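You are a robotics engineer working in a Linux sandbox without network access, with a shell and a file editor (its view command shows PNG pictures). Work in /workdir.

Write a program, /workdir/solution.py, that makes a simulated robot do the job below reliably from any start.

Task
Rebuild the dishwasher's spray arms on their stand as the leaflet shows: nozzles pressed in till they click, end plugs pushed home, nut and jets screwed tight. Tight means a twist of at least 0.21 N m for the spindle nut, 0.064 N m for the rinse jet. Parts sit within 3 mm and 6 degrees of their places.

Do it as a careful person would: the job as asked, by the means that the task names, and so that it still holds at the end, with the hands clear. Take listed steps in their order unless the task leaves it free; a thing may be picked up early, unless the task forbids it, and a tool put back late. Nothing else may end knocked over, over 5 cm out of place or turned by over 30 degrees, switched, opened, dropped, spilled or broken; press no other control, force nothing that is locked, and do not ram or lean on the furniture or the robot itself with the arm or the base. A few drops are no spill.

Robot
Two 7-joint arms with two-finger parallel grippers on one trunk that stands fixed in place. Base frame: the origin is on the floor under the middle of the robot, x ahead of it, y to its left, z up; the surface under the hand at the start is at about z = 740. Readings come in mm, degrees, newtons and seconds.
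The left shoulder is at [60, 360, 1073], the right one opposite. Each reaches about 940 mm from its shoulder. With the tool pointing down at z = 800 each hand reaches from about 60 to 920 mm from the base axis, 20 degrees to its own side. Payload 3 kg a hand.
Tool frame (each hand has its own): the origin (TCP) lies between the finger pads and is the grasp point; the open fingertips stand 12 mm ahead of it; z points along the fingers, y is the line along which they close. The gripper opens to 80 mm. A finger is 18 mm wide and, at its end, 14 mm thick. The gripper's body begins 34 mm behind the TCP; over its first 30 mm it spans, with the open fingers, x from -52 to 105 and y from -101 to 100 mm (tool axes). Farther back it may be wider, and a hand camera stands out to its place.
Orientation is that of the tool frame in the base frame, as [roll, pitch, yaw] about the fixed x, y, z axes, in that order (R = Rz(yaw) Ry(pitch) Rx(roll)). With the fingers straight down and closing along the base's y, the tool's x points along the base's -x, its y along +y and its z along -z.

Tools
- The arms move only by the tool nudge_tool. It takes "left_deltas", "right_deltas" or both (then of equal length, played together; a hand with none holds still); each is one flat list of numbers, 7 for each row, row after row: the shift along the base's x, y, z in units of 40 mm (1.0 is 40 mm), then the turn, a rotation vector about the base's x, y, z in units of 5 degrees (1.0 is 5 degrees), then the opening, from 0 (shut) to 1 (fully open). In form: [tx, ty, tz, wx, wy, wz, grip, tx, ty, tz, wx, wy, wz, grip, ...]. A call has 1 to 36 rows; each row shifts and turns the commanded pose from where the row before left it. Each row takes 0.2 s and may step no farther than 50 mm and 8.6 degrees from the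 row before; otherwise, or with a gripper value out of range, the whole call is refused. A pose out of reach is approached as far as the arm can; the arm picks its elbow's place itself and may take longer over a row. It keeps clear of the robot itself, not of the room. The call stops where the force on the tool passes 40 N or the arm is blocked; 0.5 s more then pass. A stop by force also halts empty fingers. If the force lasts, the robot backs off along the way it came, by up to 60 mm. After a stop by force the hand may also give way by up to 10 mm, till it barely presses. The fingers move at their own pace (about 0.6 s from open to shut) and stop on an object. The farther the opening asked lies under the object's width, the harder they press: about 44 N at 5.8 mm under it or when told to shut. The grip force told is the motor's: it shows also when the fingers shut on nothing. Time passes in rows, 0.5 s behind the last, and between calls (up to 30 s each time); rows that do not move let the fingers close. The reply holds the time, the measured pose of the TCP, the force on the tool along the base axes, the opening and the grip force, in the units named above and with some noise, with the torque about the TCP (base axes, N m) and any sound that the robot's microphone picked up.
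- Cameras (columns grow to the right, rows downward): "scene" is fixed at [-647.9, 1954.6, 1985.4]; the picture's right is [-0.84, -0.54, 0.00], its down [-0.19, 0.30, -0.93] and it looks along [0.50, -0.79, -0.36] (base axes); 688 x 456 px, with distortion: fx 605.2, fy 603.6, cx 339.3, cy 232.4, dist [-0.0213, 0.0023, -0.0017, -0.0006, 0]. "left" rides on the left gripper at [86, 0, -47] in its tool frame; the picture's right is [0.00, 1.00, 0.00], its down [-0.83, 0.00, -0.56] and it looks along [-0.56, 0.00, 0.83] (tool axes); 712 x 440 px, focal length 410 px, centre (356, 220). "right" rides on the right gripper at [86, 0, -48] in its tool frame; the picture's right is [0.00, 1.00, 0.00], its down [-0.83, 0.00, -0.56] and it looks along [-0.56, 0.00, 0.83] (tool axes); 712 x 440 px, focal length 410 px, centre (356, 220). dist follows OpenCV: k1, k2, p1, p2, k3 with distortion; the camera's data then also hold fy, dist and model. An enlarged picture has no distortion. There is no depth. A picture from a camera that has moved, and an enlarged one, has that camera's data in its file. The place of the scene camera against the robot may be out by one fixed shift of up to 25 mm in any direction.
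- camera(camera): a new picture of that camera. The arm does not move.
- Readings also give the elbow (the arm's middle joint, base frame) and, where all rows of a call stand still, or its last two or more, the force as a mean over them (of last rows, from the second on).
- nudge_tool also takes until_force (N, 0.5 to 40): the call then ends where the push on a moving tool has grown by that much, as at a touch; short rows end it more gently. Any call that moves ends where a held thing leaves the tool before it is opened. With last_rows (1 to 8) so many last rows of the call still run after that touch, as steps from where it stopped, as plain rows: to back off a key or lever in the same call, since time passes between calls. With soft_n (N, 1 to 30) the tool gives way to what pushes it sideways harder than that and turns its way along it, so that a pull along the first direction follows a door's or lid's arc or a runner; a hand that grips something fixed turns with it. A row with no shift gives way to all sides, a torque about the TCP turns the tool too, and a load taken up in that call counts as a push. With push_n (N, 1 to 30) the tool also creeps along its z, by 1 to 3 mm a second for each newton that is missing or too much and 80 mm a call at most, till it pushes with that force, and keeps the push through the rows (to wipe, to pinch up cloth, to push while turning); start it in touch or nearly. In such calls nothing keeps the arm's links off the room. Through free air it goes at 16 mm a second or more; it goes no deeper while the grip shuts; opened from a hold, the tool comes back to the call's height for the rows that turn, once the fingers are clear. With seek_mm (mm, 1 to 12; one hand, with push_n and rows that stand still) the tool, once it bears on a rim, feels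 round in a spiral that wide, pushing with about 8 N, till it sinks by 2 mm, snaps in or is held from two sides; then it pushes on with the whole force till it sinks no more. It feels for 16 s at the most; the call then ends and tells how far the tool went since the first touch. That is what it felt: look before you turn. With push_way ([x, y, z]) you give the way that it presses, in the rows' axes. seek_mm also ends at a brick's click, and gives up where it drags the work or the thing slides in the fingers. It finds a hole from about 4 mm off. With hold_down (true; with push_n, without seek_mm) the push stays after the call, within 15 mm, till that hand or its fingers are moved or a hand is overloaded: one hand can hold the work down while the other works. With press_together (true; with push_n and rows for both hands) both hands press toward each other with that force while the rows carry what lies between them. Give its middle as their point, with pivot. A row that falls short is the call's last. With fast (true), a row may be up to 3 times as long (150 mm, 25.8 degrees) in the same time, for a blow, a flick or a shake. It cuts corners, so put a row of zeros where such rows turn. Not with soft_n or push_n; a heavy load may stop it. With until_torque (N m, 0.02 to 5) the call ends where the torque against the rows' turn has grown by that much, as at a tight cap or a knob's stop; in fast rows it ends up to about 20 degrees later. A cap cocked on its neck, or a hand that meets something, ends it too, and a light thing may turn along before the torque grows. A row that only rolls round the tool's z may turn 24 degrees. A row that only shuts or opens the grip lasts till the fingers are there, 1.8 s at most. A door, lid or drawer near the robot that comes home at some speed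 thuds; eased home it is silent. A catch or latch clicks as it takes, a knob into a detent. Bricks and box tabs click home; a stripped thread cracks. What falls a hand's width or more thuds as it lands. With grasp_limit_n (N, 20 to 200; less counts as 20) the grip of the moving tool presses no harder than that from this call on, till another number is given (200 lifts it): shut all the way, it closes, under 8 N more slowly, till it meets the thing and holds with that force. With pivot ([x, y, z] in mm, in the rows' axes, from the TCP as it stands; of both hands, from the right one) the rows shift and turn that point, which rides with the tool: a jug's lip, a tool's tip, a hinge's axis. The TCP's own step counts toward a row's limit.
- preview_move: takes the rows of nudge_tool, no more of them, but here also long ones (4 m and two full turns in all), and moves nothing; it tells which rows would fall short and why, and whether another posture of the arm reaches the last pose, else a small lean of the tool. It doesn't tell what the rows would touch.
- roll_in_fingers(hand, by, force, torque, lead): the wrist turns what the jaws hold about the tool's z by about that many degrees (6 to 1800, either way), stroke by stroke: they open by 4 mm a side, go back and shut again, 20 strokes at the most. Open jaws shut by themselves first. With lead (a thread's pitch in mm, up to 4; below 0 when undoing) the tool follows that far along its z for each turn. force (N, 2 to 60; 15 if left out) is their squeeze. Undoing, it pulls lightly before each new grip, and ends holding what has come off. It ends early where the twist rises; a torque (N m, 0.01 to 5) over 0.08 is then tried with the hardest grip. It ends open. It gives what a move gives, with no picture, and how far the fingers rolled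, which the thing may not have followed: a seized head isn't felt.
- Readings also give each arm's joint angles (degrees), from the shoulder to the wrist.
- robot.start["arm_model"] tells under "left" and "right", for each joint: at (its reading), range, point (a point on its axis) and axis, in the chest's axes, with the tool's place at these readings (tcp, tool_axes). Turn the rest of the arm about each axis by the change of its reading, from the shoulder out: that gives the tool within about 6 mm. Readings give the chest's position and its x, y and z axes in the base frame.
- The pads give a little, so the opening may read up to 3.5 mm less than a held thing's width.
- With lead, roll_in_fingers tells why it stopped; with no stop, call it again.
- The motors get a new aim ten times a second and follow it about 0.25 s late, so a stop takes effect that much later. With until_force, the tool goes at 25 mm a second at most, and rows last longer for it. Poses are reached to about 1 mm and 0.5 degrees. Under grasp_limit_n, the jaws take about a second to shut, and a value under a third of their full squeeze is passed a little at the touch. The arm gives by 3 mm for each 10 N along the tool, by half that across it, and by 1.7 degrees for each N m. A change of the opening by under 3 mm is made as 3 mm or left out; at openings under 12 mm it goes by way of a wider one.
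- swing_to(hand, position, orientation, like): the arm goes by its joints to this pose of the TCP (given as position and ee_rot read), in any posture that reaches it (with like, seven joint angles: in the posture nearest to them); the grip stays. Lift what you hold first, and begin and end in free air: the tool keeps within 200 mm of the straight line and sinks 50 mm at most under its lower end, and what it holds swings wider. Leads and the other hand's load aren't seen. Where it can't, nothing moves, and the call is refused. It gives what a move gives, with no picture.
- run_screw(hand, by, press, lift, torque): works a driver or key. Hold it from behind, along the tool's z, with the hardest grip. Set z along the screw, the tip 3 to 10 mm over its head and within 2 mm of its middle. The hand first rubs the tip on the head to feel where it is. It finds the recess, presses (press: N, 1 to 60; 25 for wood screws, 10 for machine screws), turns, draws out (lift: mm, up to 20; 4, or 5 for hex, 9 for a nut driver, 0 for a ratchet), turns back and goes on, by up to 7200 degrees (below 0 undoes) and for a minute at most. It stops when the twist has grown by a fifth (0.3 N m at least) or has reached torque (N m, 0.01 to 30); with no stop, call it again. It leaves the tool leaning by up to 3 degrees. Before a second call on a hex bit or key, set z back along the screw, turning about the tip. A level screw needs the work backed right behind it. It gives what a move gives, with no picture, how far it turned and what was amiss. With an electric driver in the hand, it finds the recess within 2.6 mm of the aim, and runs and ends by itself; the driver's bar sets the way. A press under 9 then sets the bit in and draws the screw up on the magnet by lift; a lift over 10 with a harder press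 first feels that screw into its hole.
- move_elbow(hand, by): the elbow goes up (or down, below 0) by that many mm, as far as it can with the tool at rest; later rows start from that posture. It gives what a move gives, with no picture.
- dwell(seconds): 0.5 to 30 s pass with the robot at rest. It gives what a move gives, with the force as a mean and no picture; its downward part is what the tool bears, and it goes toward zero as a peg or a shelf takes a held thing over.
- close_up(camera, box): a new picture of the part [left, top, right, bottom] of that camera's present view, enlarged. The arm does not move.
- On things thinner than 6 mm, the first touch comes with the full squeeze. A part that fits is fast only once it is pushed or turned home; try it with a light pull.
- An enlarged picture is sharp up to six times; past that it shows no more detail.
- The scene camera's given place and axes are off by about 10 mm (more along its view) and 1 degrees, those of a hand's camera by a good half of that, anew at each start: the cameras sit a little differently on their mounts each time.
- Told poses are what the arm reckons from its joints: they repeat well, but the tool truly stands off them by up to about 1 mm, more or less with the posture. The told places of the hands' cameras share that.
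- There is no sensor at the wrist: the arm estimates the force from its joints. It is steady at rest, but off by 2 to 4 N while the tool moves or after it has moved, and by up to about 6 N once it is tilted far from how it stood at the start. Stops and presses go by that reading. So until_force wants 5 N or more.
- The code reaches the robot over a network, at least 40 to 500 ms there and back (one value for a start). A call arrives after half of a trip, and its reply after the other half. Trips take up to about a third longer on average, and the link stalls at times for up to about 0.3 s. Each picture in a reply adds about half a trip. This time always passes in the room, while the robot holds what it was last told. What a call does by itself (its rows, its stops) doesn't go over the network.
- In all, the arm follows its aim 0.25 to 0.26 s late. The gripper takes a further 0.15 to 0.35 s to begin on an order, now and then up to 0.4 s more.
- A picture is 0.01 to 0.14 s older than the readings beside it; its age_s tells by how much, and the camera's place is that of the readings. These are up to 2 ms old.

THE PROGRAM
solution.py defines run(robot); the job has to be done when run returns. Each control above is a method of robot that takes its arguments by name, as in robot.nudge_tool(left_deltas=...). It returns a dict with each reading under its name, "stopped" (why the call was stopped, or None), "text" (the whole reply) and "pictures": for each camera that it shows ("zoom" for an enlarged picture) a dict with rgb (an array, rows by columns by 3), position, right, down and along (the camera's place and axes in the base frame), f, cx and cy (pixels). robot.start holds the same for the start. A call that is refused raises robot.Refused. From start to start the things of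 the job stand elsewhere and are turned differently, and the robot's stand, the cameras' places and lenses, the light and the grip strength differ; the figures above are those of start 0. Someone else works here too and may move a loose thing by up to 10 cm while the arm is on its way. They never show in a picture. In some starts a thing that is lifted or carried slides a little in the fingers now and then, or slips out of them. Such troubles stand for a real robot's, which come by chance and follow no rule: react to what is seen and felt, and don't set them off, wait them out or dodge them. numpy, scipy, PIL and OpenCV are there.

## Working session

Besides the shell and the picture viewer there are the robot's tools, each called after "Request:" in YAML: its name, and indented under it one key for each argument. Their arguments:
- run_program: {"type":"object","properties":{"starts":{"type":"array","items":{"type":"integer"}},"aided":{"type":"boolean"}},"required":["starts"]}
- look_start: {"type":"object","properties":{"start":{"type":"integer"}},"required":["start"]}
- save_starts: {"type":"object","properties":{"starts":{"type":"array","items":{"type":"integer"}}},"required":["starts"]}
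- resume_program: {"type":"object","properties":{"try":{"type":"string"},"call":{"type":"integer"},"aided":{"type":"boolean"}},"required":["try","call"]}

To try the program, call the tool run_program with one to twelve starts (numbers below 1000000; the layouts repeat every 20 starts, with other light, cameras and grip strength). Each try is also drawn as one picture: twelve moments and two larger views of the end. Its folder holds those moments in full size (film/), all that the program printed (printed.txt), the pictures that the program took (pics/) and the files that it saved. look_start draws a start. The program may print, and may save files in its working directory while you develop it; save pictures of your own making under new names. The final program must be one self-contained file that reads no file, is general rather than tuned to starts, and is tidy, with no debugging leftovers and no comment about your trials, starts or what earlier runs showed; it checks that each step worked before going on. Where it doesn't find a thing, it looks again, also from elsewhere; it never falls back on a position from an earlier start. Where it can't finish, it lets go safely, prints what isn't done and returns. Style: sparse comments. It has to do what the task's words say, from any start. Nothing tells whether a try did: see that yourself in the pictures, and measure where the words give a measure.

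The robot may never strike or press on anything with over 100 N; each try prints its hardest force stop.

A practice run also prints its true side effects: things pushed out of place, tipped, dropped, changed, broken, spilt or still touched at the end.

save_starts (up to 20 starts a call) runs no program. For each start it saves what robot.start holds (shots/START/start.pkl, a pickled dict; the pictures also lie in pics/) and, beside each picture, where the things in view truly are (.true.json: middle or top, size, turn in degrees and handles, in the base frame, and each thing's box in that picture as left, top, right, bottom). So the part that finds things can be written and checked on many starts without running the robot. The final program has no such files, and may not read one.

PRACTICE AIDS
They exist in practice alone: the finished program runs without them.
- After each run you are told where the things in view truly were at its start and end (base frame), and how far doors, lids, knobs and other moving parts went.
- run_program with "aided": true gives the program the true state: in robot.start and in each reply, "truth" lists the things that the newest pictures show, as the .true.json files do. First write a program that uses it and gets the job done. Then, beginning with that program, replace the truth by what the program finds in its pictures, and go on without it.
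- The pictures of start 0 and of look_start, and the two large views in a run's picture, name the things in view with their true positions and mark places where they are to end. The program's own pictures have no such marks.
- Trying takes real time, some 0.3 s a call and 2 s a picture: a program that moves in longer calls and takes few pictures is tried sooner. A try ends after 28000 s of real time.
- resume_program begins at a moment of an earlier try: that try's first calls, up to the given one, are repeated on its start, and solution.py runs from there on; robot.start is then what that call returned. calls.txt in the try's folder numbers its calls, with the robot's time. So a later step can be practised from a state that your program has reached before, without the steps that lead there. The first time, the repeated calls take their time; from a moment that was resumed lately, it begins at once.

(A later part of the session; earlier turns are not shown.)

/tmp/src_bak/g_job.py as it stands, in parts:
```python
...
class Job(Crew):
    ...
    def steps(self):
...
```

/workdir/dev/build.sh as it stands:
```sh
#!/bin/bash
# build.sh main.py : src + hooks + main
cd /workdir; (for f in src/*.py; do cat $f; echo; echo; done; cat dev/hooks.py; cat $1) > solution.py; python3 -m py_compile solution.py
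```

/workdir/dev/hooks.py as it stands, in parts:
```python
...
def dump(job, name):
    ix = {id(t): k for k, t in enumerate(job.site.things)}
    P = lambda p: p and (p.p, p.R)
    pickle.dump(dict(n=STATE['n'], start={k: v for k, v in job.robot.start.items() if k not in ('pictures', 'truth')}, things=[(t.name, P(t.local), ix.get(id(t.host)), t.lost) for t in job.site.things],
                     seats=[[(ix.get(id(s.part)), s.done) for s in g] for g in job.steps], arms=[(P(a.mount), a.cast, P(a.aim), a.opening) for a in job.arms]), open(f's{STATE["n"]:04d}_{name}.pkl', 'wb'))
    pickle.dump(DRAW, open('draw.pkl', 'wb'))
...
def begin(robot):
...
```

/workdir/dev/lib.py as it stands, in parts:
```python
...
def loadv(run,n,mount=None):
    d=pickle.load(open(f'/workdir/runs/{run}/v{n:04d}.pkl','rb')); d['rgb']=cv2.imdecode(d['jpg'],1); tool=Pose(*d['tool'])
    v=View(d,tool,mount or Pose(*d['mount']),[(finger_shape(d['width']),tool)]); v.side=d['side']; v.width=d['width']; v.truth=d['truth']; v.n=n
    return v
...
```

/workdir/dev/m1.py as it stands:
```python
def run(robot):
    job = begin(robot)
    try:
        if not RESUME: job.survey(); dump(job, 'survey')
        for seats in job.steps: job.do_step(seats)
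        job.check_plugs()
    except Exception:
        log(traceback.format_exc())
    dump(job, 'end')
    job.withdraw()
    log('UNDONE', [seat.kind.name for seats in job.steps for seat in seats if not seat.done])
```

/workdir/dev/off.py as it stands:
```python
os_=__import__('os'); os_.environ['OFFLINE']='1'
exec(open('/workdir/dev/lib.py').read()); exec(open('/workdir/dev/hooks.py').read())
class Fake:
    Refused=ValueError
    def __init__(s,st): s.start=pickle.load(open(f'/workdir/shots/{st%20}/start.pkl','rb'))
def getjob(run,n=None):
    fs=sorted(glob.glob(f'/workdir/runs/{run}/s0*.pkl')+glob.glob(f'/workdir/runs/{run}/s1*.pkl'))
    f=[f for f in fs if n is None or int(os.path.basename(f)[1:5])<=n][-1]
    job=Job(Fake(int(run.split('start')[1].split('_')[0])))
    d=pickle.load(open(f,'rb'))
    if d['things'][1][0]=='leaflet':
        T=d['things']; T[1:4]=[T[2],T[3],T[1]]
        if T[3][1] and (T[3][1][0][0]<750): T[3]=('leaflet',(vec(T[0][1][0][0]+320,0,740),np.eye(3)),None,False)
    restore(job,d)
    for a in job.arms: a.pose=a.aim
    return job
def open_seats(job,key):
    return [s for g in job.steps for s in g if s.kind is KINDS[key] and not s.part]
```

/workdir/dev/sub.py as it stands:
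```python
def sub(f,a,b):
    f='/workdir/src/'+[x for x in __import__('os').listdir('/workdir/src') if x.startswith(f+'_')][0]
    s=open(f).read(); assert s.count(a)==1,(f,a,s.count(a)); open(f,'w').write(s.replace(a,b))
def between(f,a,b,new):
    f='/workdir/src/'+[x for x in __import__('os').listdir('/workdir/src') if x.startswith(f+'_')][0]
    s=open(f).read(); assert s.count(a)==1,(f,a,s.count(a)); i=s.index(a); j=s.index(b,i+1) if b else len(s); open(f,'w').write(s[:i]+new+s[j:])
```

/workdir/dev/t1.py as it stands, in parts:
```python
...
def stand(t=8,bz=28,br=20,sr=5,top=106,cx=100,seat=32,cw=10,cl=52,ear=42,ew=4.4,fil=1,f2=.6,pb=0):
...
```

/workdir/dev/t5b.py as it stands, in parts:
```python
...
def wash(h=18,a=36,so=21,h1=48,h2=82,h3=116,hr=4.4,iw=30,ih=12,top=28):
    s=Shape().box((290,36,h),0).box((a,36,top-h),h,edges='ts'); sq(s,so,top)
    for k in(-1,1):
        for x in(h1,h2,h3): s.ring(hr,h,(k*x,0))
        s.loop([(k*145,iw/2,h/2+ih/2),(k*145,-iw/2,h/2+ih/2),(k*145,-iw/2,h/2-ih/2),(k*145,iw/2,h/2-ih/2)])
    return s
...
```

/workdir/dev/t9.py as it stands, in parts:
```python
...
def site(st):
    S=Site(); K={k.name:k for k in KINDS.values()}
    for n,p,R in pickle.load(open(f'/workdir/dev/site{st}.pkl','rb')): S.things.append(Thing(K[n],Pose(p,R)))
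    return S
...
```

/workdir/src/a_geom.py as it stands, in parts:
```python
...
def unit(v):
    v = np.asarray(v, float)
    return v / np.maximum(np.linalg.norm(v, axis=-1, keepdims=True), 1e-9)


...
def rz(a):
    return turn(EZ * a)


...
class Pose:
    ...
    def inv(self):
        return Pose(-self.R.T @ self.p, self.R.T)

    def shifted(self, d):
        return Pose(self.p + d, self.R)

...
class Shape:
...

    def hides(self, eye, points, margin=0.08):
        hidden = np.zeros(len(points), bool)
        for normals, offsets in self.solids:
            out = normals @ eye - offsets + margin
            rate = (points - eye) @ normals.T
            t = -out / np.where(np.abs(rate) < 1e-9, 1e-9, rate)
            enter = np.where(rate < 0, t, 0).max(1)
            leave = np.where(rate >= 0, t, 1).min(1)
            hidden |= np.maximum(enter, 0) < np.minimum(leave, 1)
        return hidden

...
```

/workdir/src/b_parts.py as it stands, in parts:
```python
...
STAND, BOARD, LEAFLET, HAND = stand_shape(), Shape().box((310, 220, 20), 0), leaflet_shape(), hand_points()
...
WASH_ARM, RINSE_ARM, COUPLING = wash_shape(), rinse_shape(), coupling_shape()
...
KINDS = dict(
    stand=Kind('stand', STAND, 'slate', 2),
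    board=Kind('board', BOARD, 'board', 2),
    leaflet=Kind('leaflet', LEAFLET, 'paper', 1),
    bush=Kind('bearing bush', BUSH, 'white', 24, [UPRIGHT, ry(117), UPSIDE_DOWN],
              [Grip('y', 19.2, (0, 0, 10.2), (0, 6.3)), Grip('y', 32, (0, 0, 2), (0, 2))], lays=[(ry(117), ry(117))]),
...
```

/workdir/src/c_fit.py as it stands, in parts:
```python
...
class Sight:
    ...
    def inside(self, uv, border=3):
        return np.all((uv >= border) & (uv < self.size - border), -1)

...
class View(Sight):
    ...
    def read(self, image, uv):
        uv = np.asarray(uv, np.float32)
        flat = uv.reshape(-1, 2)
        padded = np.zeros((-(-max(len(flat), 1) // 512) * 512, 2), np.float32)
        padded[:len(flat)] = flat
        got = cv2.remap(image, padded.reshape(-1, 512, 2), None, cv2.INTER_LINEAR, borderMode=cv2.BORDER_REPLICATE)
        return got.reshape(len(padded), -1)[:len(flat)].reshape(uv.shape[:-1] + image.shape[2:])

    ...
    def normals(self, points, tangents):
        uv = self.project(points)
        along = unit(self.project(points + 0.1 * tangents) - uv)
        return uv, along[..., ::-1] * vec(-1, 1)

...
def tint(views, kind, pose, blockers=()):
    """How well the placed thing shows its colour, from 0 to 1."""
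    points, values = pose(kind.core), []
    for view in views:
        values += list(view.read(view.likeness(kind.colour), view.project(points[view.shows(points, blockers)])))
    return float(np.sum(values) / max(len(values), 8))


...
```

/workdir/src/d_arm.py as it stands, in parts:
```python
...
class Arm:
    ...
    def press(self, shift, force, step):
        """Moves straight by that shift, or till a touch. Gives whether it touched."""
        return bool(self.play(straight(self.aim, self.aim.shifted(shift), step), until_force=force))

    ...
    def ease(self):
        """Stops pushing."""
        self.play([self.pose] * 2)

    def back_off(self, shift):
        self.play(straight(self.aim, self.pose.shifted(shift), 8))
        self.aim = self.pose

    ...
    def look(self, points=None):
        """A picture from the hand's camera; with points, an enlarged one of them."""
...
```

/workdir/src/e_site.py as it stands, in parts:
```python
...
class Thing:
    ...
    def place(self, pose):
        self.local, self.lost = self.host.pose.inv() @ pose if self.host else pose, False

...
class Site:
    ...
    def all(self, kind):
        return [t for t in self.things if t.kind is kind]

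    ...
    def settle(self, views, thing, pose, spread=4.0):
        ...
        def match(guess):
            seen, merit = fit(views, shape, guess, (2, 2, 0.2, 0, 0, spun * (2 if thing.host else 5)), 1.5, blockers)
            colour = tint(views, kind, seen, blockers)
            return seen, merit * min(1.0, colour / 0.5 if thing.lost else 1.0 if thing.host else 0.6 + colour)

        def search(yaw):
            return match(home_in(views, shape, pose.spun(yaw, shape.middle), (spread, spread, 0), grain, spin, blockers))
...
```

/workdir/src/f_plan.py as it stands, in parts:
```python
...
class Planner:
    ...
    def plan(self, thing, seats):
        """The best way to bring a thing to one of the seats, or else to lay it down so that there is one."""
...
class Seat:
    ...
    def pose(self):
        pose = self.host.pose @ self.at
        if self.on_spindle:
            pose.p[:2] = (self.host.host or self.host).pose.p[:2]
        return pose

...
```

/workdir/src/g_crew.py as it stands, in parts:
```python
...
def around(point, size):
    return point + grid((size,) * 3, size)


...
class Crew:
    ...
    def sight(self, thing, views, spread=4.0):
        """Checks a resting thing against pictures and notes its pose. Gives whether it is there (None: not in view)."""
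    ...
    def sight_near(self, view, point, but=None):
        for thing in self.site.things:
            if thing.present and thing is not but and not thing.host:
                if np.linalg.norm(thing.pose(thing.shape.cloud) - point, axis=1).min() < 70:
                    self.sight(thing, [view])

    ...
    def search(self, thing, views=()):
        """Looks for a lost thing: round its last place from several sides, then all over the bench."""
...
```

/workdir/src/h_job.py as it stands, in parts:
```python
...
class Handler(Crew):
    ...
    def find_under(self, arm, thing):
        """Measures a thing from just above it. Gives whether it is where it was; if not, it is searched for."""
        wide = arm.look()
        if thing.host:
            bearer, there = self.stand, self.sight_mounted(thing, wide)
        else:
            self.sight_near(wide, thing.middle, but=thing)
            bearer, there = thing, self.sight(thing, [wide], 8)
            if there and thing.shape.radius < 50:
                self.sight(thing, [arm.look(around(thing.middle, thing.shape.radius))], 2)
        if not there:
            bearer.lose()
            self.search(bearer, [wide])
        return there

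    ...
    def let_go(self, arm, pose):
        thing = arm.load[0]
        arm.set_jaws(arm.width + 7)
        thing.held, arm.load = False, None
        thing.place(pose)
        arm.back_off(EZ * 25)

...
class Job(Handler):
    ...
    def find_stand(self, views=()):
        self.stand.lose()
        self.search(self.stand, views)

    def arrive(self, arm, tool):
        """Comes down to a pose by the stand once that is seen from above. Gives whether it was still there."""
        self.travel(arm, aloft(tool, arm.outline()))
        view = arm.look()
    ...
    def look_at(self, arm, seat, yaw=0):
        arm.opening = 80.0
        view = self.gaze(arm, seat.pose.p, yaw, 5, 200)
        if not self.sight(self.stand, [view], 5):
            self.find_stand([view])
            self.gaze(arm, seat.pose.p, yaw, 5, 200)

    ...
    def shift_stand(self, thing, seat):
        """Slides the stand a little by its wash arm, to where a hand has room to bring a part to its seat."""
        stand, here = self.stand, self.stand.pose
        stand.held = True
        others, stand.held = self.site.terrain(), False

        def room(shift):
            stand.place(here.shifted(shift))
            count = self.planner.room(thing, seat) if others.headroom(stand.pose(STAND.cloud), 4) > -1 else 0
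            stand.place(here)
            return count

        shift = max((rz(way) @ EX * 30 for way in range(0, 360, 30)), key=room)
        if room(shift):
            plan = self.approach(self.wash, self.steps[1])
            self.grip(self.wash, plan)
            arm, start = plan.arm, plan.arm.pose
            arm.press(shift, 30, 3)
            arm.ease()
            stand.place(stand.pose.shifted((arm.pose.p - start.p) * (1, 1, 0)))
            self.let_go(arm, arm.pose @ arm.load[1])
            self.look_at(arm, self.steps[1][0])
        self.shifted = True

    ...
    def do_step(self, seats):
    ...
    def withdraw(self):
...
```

```bash
cd /workdir; cat > /tmp/e.py <<'EOF'
exec(open('/workdir/dev/sub.py').read())
sub('a',"""    def hides(self, eye""","""    def depth(self, points):
        \"\"\"How far the deepest of the points lies inside.\"\"\"
        return max((offsets - points @ normals.T).min(1).max() for normals, offsets in self.solids)

    def hides(self, eye""")
sub('e',"""            colour = tint(views, kind, seen, blockers)
""","""            colour = tint(views, kind, seen, blockers)
            if not (level or thing.host) and any(s.depth(p.inv()(seen(shape.cloud))) > 3 for s, p in blockers if s in (BOARD, STAND)):
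                merit *= 0.6
""")
sub('h',"self.sight(thing, [arm.look(around(thing.middle, thing.shape.radius))], 2)","self.sight(thing, [arm.look(around(thing.middle, thing.shape.radius))], 6)")
EOF
python3 /tmp/e.py; cat > /tmp/t.py <<'EOF'
exec(open('/workdir/dev/off.py').read())
np.set_printoptions(suppress=True,precision=1)
def log(*a): print('  ',*a)
job=getjob('032_start19',345); t=[t for t in job.site.all(KINDS['red']) if not t.host][0]; p0=t.pose; print(p0.p,p0.R[:,2])
for n,sp in ((351,8),(352,6),(366,8),(367,6)):
    v=loadv('032_start19',n)
    if sp==8: job.sight_near(v,t.middle,but=t)
    job.sight(t,[v],sp); print(t.pose.p,t.pose.R[:,2])
EOF
python3 /tmp/t.py
```

```text
[433.2 321.4 748.5] [-0.9  0.4  0. ]
   sight 351 board [ 0.2 -0.7  0.   0.   0.   0.3] 0.85
   sight 351 red nozzle [-0.4  0.1  0.   0.  -0.  -0.4] 0.28
[433.2 321.4 748.5] [-0.9  0.4  0. ]
   sight 352 red nozzle [-1.2 -3.3  0.   0.   0.  23.1] 0.69
[431.9 318.2 748.5] [-1.  0.  0.]
   sight 366 board [-0.3  0.1 -0.   0.   0.  -0.2] 0.81
   sight 366 red nozzle [ 0.1  1.  -0.  -0.  -0.   0.8] 0.63
[432.  319.1 748.5] [-1.  0.  0.]
   sight 367 red nozzle [-0.   0.1  0.   0.   0.   0.6] 0.78
[432.  319.2 748.5] [-1. -0.  0.]
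```

```bash
cd /workdir; cat dev/res.py; ls runs/032_start48/s0[45]* runs/032_start5/s06*; cat > dev/m2.py <<'EOF'
def run(robot):
    job = begin(robot)
    try:
        for seats in job.steps[:6]: job.do_step(seats)
    except Exception:
        log(traceback.format_exc())
    dump(job, 'end')
    job.withdraw()
    log('UNDONE', [seat.kind.name for seats in job.steps for seat in seats if not seat.done])
EOF
python3 dev/res.py 032_start51 470 dev/m2.py
```

```text
import sys,glob,pickle,base64,os,subprocess
run,n,main=sys.argv[1],int(sys.argv[2]),sys.argv[3]
d=pickle.load(open(sorted(glob.glob(f'/workdir/runs/{run}/s{n:04d}_*.pkl'))[0],'rb'))
if 'start' not in d:
    st=pickle.load(open(f"/workdir/shots/{int(run.split('start')[1].split('_')[0])}/start.pkl",'rb')); d['start']={k:v for k,v in st.items() if k not in('pictures','truth')}
subprocess.run(['/workdir/dev/build.sh',main])
open('/workdir/solution.py','a').write(f"import base64\nRESUME = pickle.loads(base64.b64decode({base64.b64encode(pickle.dumps(d))!r}))\n")
runs/032_start48/s0421_step.pkl
runs/032_start48/s0440_step.pkl
runs/032_start48/s0486_step.pkl
runs/032_start48/s0522_step.pkl
runs/032_start48/s0573_end.pkl
runs/032_start5/s0602_step.pkl
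runs/032_start5/s0634_step.pkl
runs/032_start5/s0666_step.pkl
```

Request:
resume_program:
  try: "032_start51"
  call: 470
  aided: true

```text
start 51: the program ran to its end; ended at 1348 s after 185 calls; force stops 0; side effects: none; picture: runs/033_start51/film.png
truly, at the start (base frame, mm): spray arm stand middle [577.0, -27.0, 793.0], turned 29.0 degrees; bearing bush middle [392.0, -244.0, 769.0], turned -92.0 degrees; steel wash arm middle [577.0, 423.0, 774.0], turned -7.0 degrees; square coupling middle [395.0, -312.0, 775.0], turned -92.0 degrees; steel rinse arm middle [503.0, -381.0, 768.0], turned -92.0 degrees; thrust ring middle [457.0, -247.0, 764.0], turned -92.0 degrees; arm end plug middle [623.0, 302.0, 775.0], turned -100.0 degrees; arm end plug middle [691.0, 294.0, 775.0], turned -100.0 degrees; spindle nut middle [545.0, -310.0, 768.0], turned -92.0 degrees; blue wash nozzle middle [460.0, 366.0, 763.0], turned -97.0 degrees; blue wash nozzle middle [543.0, 173.0, 748.0], turned -166.0 degrees; blue wash nozzle middle [391.0, 351.0, 748.0], turned -166.0 degrees; blue wash nozzle middle [562.0, 294.0, 763.0], turned -97.0 degrees; red wash nozzle middle [452.0, 307.0, 763.0], turned -97.0 degrees; red wash nozzle middle [395.0, 252.0, 748.0], turned -89.0 degrees; rinse jet middle [627.0, -252.0, 765.0], turned -92.0 degrees
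truly, at the end (base frame, mm): spray arm stand middle [565.0, -23.0, 793.0], turned 31.0 degrees; steel wash arm middle [566.0, -23.0, 788.0], turned 31.0 degrees; square coupling middle [566.0, -23.0, 807.0], turned -59.0 degrees; steel rinse arm middle [503.0, -381.0, 768.0], turned -92.0 degrees; thrust ring middle [457.0, -247.0, 764.0], turned -92.0 degrees; arm end plug middle [690.0, 51.0, 783.0], turned 31.0 degrees; arm end plug middle [441.0, -98.0, 783.0], turned -149.0 degrees; spindle nut middle [545.0, -310.0, 768.0], turned -92.0 degrees; blue wash nozzle middle [525.0, -48.0, 795.0], turned -64.0 degrees; blue wash nozzle middle [607.0, 2.0, 795.0], turned 73.0 degrees; blue wash nozzle middle [637.0, 19.0, 796.0], turned 154.0 degrees; blue wash nozzle middle [496.0, -65.0, 795.0], turned -78.0 degrees; red wash nozzle middle [666.0, 37.0, 795.0], turned -70.0 degrees; red wash nozzle middle [467.0, -83.0, 795.0], turned -22.0 degrees; rinse jet middle [627.0, -252.0, 765.0], turned -92.0 degrees; rinse jet middle [625.0, -312.0, 765.0], turned -92.0 degrees
```

```bash
cd /workdir; W=230 dev/lg 033_start51 470 | grep -v "hyp\|preview" | head -60 | cut -c1-230; python3 dev/res.py 032_start48 522 dev/m2.py; sed -i 's/job.steps\[:6\]/job.steps[:5]/' solution.py
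```

```text
[470 0s] plan wash arm right 0.8 final [587.52 -24.21 774.41] [30.  7.] [585.66 -23.51 774.08] [30.  7.] [33.42  0.   12.22] 36 7.0
[474 991s] sight 474 stand [ 0.32 -0.5   0.    0.   -0.   -0.14] 0.78
[474 991s] sight 474 wash arm [ 0.01  1.85 -0.11 -0.   -0.    0.61] 0.75
[477 998s]   . nudge_tool {'right_deltas': 6, 'until_force': 9} [616.7, -6.1, 787.0] [179.6, -7.6, -149.9] F[0.5, 0.2, 0.9] T[0.06, 0.06, -0.12] w50.4 g0.0 q[21, 46, 13, 93, -11, 50, 9]
[480 1002s] grip wash arm 35.8 36 [-0.25 -0.22 -0.33 -0.22 -0.22 -0.11]
[481 1005s]   . nudge_tool {'right_deltas': 10, 'until_force': 30} [591.9, -6.8, 787.9] [-179.5, -6.9, -149.6] F[14.4, -0.7, -0.3] T[0.26, 0.13, 0.03] w35.8 g28.3 q[22, 43, 12, 99, -12, 46, 11]
[486 1012s] sight 486 stand [ 4.41  1.3   0.02 -0.    0.    0.76] 0.81
[486 1012s] plan end plug left 5.2 RELAY [622.92 301.73 759.8 ] [83. 23.] [675.   375.   767.86] [-90. -37.] [-3.73  0.   16.01] 36 7.0
[489 1034s]   . swing_to {'hand': 'left', 'position': [620.0, 280.0, 1060.0], 'orientation': [180, 0, 180], 'like': [5.639873103293312, 3.6502103746880334, 2.525798575732955, 115.67381651670509, -0.19338308112919314, 60.6615267744
[493 1040s] sight 493 end plug [ 0.34  0.78 -0.03  0.    0.    0.02] 0.74
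[494 1040s] sight 494 end plug [ 0.04 -0.04 -0.12  0.    0.    0.07] 0.68
[497 1046s]   . nudge_tool {'left_deltas': 6, 'until_force': 9} [623.5, 306.0, 776.0] [-179.8, -22.6, -97.0] F[0.0, -0.8, -1.2] T[-0.1, -0.18, 0.37] w50.1 g0.0 q[1, 34, 1, 118, 39, 36, 52]
[502 1053s] grip end plug 35.3 36 [ 0.66  0.02 -0.55 -0.07  0.29 -0.09]
[506 1067s]   . nudge_tool {'left_deltas': 15, 'until_force': 5} [674.2, 386.2, 778.8] [-179.9, 37.6, 89.8] F[1.5, 0.1, -2.2] T[-0.24, -0.04, 0.31] w35.3 g27.8 q[-37, 48, 30, 104, 21, 44, -122] stopped in row 12 (left hand): the f
[506 1067s] laid [-0.8  -0.3  -0.09 -0.1   0.08 -0.26] [ 1.5  0.1 -2.2]
[509 1071s] plan end plug left 0.8 final [675.   375.   769.07] [-90.  -7.] [703.86  60.33 785.58] [31. -8.] [-9.03 -0.    3.15] 36 7.0
[513 1077s] sight 513 board [-0.24 -0.1   0.07  0.    0.    0.02] 0.8
[513 1077s] sight 513 end plug [ -0.94   8.25   3.22 -13.     0.09  -0.77] 0.52
[514 1077s] sight 514 end plug [-0.06 -0.06 -0.13  0.   -0.   -0.26] 0.55
[514 1077s] plan end plug left 1.1 final [674.   383.19 772.16] [-91. -20.] [703.86  60.33 785.58] [31. -8.] [-9.03 -0.    3.15] 36 7.0
[518 1082s] sight 518 board [-0.2   0.04  0.04  0.    0.   -0.01] 0.83
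[518 1082s] sight 518 end plug [ 0.34 -0.17 -0.11  0.   -0.    1.11] 0.66
[519 1082s] sight 519 end plug [-0.21 -0.36 -0.24 -0.    0.   -0.59] 0.65
[521 1087s]   . nudge_tool {'left_deltas': 6, 'until_force': 9} [674.4, 388.5, 780.6] [-180.0, 20.3, 89.4] F[1.5, -0.9, -2.7] T[-0.03, -0.02, 0.16] w50.4 g0.1 q[-26, 41, 21, 109, 11, 36, -109]
[525 1094s] grip end plug 35.3 36 [ 0.13  0.24 -0.21 -0.1   0.   -0.29]
[528 1102s] sight 528 stand [0. 0. 0. 0. 0. 0.] None
[530 1104s] load 530 end plug [-0.11 -0.09 -0.15  0.   -0.    0.  ] 0.65 35.3
[531 1104s] sight 531 stand [0. 0. 0. 0. 0. 0.] None
[531 1104s] sight 531 wash arm [-3.21 -4.41 -0.07  0.   -0.    0.58] 0.3
[533 1110s] sight 533 board [ 0.81 -0.48  0.01  0.    0.   -0.06] 0.76
[533 1110s] sight 533 thrust ring [ 1.36 -0.89 -0.    0.    0.    0.  ] 0.7
[533 1110s] sight 533 rinse jet [0.68 0.04 0.   0.   0.   0.1 ] 0.49
[533 1110s] sight 533 spindle nut [ 1.54 -0.81  0.    0.    0.    0.  ] 0.71
[533 1110s] found stand [566.2 -22.7 740. ] z[0. 0. 1.] yaw 30.9 0.71
[535 1117s] sight 535 stand [0. 0. 0. 0. 0. 0.] None
[537 1119s] load 537 end plug [-0.04 -0.01 -0.05 -0.    0.   -0.  ] 0.63 35.3
[538 1119s] sight 538 stand [0. 0. 0. 0. 0. 0.] None
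[538 1119s] sight 538 wash arm [-3.69 -3.96 -0.12  0.    0.   -0.12] 0.32
[540 1125s] sight 540 board [ 0.   -0.01  0.01  0.    0.    0.  ] 0.74
[540 1125s] sight 540 thrust ring [-0.05 -0.09 -0.    0.    0.    0.  ] 0.7
[540 1125s] sight 540 rinse jet [ 0.17  0.18 -0.    0.    0.    0.08] 0.54
[540 1125s] sight 540 spindle nut [-0.16 -0.06 -0.    0.    0.    0.  ] 0.72
[540 1125s] found stand [566.  -22.9 740. ] z[0. 0. 1.] yaw 30.8 0.71
[542 1132s] sight 542 stand [0. 0. 0. 0. 0. 0.] None
[544 1134s] load 544 end plug [ 0.01  0.02  0.01  0.   -0.    0.  ] 0.62 35.3
[545 1134s] sight 545 stand [0. 0. 0. 0. 0. 0.] None
[545 1134s] sight 545 wash arm [-4.44 -2.22 -0.11 -0.    0.   -0.89] 0.33
[547 1140s] sight 547 board [0.07 0.31 0.   0.   0.   0.03] 0.74
[547 1140s] sight 547 thrust ring [-0.   0.1 -0.   0.   0.   0. ] 0.69
[547 1140s] sight 547 rinse jet [ 0.04  0.26 -0.    0.    0.    0.1 ] 0.56
[547 1140s] sight 547 rinse arm [ 1.27 -0.21  0.    0.    0.    0.14] 0.73
[547 1140s] sight 547 spindle nut [-0.27  0.69 -0.    0.    0.    0.  ] 0.73
[547 1140s] found stand [566.  -22.5 740. ] z[0. 0. 1.] yaw 30.9 0.7
[547 1140s] TROUBLE the end plug did not go on
[551 1153s]   . nudge_tool {'left_deltas': 15, 'until_force': 5} [674.5, 387.6, 779.5] [179.9, 20.4, 89.5] F[0.9, -0.1, -2.9] T[-0.08, -0.13, 0.44] w35.3 g27.9 q[-5, 39, -1, 107, 34, 41, -123] stopped in row 13 (left hand): the fo
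[551 1153s] laid [ 0.33 -0.16 -0.41  0.1  -0.09  0.04] [ 0.9 -0.1 -2.9]
[555 1163s] plan end plug left 2.2 final [674.12 382.66 771.82] [-91.  -5.] [703.6   61.35 785.42] [31.  7.] [8.05 0.   3.42] 36 7.0
[559 1167s] sight 559 board [ 0.08 -0.08 -0.01  0.    0.   -0.03] 0.83
[559 1167s] sight 559 end plug [ 0.48 -0.11 -0.07  0.    0.    0.41] 0.69
[560 1167s] sight 560 end plug [-0.02 -0.49 -0.18 -0.   -0.   -0.12] 0.67
```

Request:
resume_program:
  try: "032_start48"
  call: 522
  aided: true

```text
start 48: the program ran to its end; ended at 1206 s after 54 calls; force stops 0; side effects: none; picture: runs/034_start48/film.png
truly, at the start (base frame, mm): spray arm stand middle [626.0, 66.0, 793.0], turned -165.0 degrees; bearing bush middle [504.0, -250.0, 769.0], turned -73.0 degrees; steel wash arm middle [645.0, 475.0, 774.0], turned 0.0 degrees; square coupling middle [529.0, -313.0, 775.0], turned -73.0 degrees; steel rinse arm middle [653.0, -343.0, 768.0], turned -73.0 degrees; thrust ring middle [566.0, -231.0, 764.0], turned -73.0 degrees; arm end plug middle [705.0, 361.0, 775.0], turned -94.0 degrees; arm end plug middle [773.0, 361.0, 775.0], turned -94.0 degrees; spindle nut middle [670.0, -261.0, 768.0], turned -73.0 degrees; blue wash nozzle middle [472.0, 344.0, 748.0], turned -80.0 degrees; blue wash nozzle middle [467.0, 368.0, 748.0], turned 151.0 degrees; blue wash nozzle middle [561.0, 527.0, 748.0], turned -84.0 degrees; blue wash nozzle middle [683.0, 280.0, 748.0], turned -14.0 degrees; red wash nozzle middle [514.0, 279.0, 748.0], turned -89.0 degrees; red wash nozzle middle [645.0, 405.0, 763.0], turned -90.0 degrees; rinse jet middle [728.0, -180.0, 765.0], turned -73.0 degrees
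truly, at the end (base frame, mm): spray arm stand middle [626.0, 66.0, 793.0], turned -165.0 degrees; steel wash arm middle [624.0, 66.0, 788.0], turned 15.0 degrees; square coupling middle [529.0, -313.0, 775.0], turned -73.0 degrees; steel rinse arm middle [653.0, -343.0, 768.0], turned -73.0 degrees; thrust ring middle [566.0, -231.0, 764.0], turned -73.0 degrees; arm end plug middle [763.0, 103.0, 783.0], turned 15.0 degrees; arm end plug middle [484.0, 28.0, 783.0], turned -165.0 degrees; spindle nut middle [670.0, -261.0, 768.0], turned -73.0 degrees; blue wash nozzle middle [577.0, 53.0, 795.0], turned 149.0 degrees; blue wash nozzle middle [703.0, 87.0, 796.0], turned -75.0 degrees; blue wash nozzle middle [670.0, 78.0, 795.0], turned -35.0 degrees; blue wash nozzle middle [544.0, 45.0, 796.0], turned -106.0 degrees; red wash nozzle middle [736.0, 95.0, 795.0], turned -173.0 degrees; red wash nozzle middle [511.0, 36.0, 795.0], turned -105.0 degrees; rinse jet middle [728.0, -180.0, 765.0], turned -73.0 degrees; rinse jet middle [746.0, -238.0, 765.0], turned -73.0 degrees
```

```bash
cd /workdir; W=200 dev/lg 033_start51 561 | grep -v "hyp\|preview\|  \. \|None$" | head -24 | cut -c1-160; echo; W=200 dev/lg 034_start48 522 | grep -v "hyp\|preview\|  \. \|None$\|sight" | cut -c1-180; cat > /tmp/e.py <<'EOF'
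exec(open('/workdir/dev/sub.py').read())
sub('h',"""        self.search(self.stand, views)

""","""        self.search(self.stand, views)
        for seat in (seats[0] for seats in self.steps if seats[0].kind.shape in (WASH_ARM, RINSE_ARM) and seats[0].done):
            seat.part.place(Pose(seat.pose.p, rz(seat.part.pose.yaw)))

""")
sub('h',"""            arm, start = plan.arm, plan.arm.pose
            arm.press(shift, 30, 3)
            arm.ease()
            stand.place(stand.pose.shifted((arm.pose.p - start.p) * (1, 1, 0)))
            self.let_go(arm, arm.pose @ arm.load[1])
            self.look_at(arm, self.steps[1][0])
""","""            arm, start = plan.arm, plan.arm.pose
            arm.press(shift, 30, 3)
            arm.back_off(-unit(shift) * 3)
            stand.place(stand.pose.shifted((arm.pose.p - start.p) * (1, 1, 0)))
            self.let_go(arm, self.wash.pose)
            self.look_at(arm, self.steps[1][0])
""")
EOF
python3 /tmp/e.py; dev/build.sh dev/m1.py
```

```text
[570 1184s] grip end plug 35.3 36 [-0.41 -0.4  -0.34  0.2  -0.3  -0.15]
[573 1191s] sight 573 stand [ 0.25 -1.04  0.01  0.    0.   -0.13] 0.84
[575 1194s] load 575 end plug [-0.   -0.13 -0.01  0.    0.   -0.  ] 0.72 35.3
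[576 1194s] sight 576 stand [-0.02 -0.24 -0.02  0.    0.    0.06] 0.84
[576 1194s] sight 576 wash arm [-4.89 -0.56 -0.08  0.    0.   -1.09] 0.44
[577 1194s] mouth 577 wash arm [ 0.32  0.21 -1.78] 0.81
[582 1204s] over [ 0.33  0.14  0.23  0.1   0.04 -0.03] [ 2.1  0.8 -1.9]
[583 1206s] advance 1 6 True 16.3 [ 2.8  0.9 -1.8] False
[587 1217s] advance 1 6 False 1.4 [ 1.5  0.7 -1.7] False
[588 1219s] advance -10 11 True 0.3 [ 2.5  0.3 -2.6] False
[592 1223s] sight 592 wash arm [ 1.08 -1.66 -0.24  0.   -0.    0.45] 0.44
[593 1223s] inspect 593 end plug [-1.54 -1.23 -0.51  0.21 -0.12 -0.24] -2.0 0.72
[593 1223s] TRUTH [('spray arm stand', [565.0, -23.0, 793.0], 31.0, 0), ('steel wash arm', [564.0, -25.0, 788.0], 31.0, 0), ('arm end plug', [688.0, 49.0, 783.0
[595 1229s] sight 595 stand [-0.35  1.2   0.02  0.    0.   -0.01] 0.73
[595 1229s] sight 595 wash arm [ 0.08 -0.47 -0.02 -0.   -0.    0.22] 0.65
[596 1229s] centre [ 1.05  1.41 -0.  ] -0.16489230067952576
[596 1229s] TRUTH [('spray arm stand', [565.0, -23.0, 793.0], 31.0, 0), ('steel wash arm', [564.0, -25.0, 788.0], 31.0, 0)]
[596 1229s] plan wash arm right 1.1 final [564.41 -24.17 774.74] [31.  7.] [565.46 -22.76 774.  ] [31.  7.] [33.42  0.   12.22] 36 7.0
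[603 1247s] sight 603 stand [ 0.16 -0.34  0.12  0.    0.   -0.04] 0.78
[603 1247s] sight 603 wash arm [ 0.04  0.05 -0.2  -0.   -0.    0.01] 0.67
[607 1255s] grip wash arm 36.1 36 [-0.17 -0.12 -0.16 -0.01 -0.37 -0.03]
[615 1267s] sight 615 stand [-0.35  0.42  0.03  0.    0.    0.04] 0.75
[615 1267s] sight 615 wash arm [ 0.74 -0.08 -0.05  0.   -0.    0.31] 0.75
[616 1267s] centre [-0.57  0.03 -0.  ] -0.32263401873001385

[522 0s] plan end plug left 7.8 RELAY [557.73 157.95 749.01] [-117.  -10.] [660.   335.   769.56] [-177.  -10.] [ 9.66  0.87 13.38] 45 7.0
[534 1122s] grip end plug 42.7 45 [-0.2  -0.07 -0.28 -0.27 -0.01 -0.19]
[538 1133s] laid [ 0.39 -0.06 -0.34 -0.04  0.24 -0.3 ] [-0.5  1.7  1.2]
[541 1138s] plan end plug left 1.3 final [660.   335.   769.56] [-41.   0.] [780.09 112.08 783.94] [16. -0.] [-5.85 -0.    2.  ] 36 7.0
[554 1161s] grip end plug 35.3 36 [ 0.12 -0.5   0.43 -0.   -0.   -0.01]
[559 1169s] load 559 end plug [-0.17 -0.24 -0.27  0.    0.   -0.  ] 0.66 35.3
[561 1169s] mouth 561 wash arm [-0.29 -0.06  0.69] 0.81
[566 1180s] over [-0.66 -0.38  0.72 -0.09  0.29  0.06] [-0.7  1.  -0.5]
[567 1184s] advance 1 6 False 1.1 [ 1.1  1.4 -1.5] False
[568 1187s] advance -10 11 True -3.5 [ 2.4  2.2 -1.4] False
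[573 1192s] inspect 573 end plug [ 0.19  0.02 -0.1  -0.12  0.32  0.07] 0.2 0.59
[573 1192s] TRUTH [('spray arm stand', [626.0, 66.0, 793.0], -165.0, 0), ('steel wash arm', [624.0, 66.0, 788.0], 15.0, 0), ('arm end plug', [763.0, 103.0, 783.0], 15.0, 3), ('arm 
[576 1205s] UNDONE ['square coupling', 'rinse arm', 'thrust ring', 'spindle nut', 'rinse jet', 'rinse jet']
```

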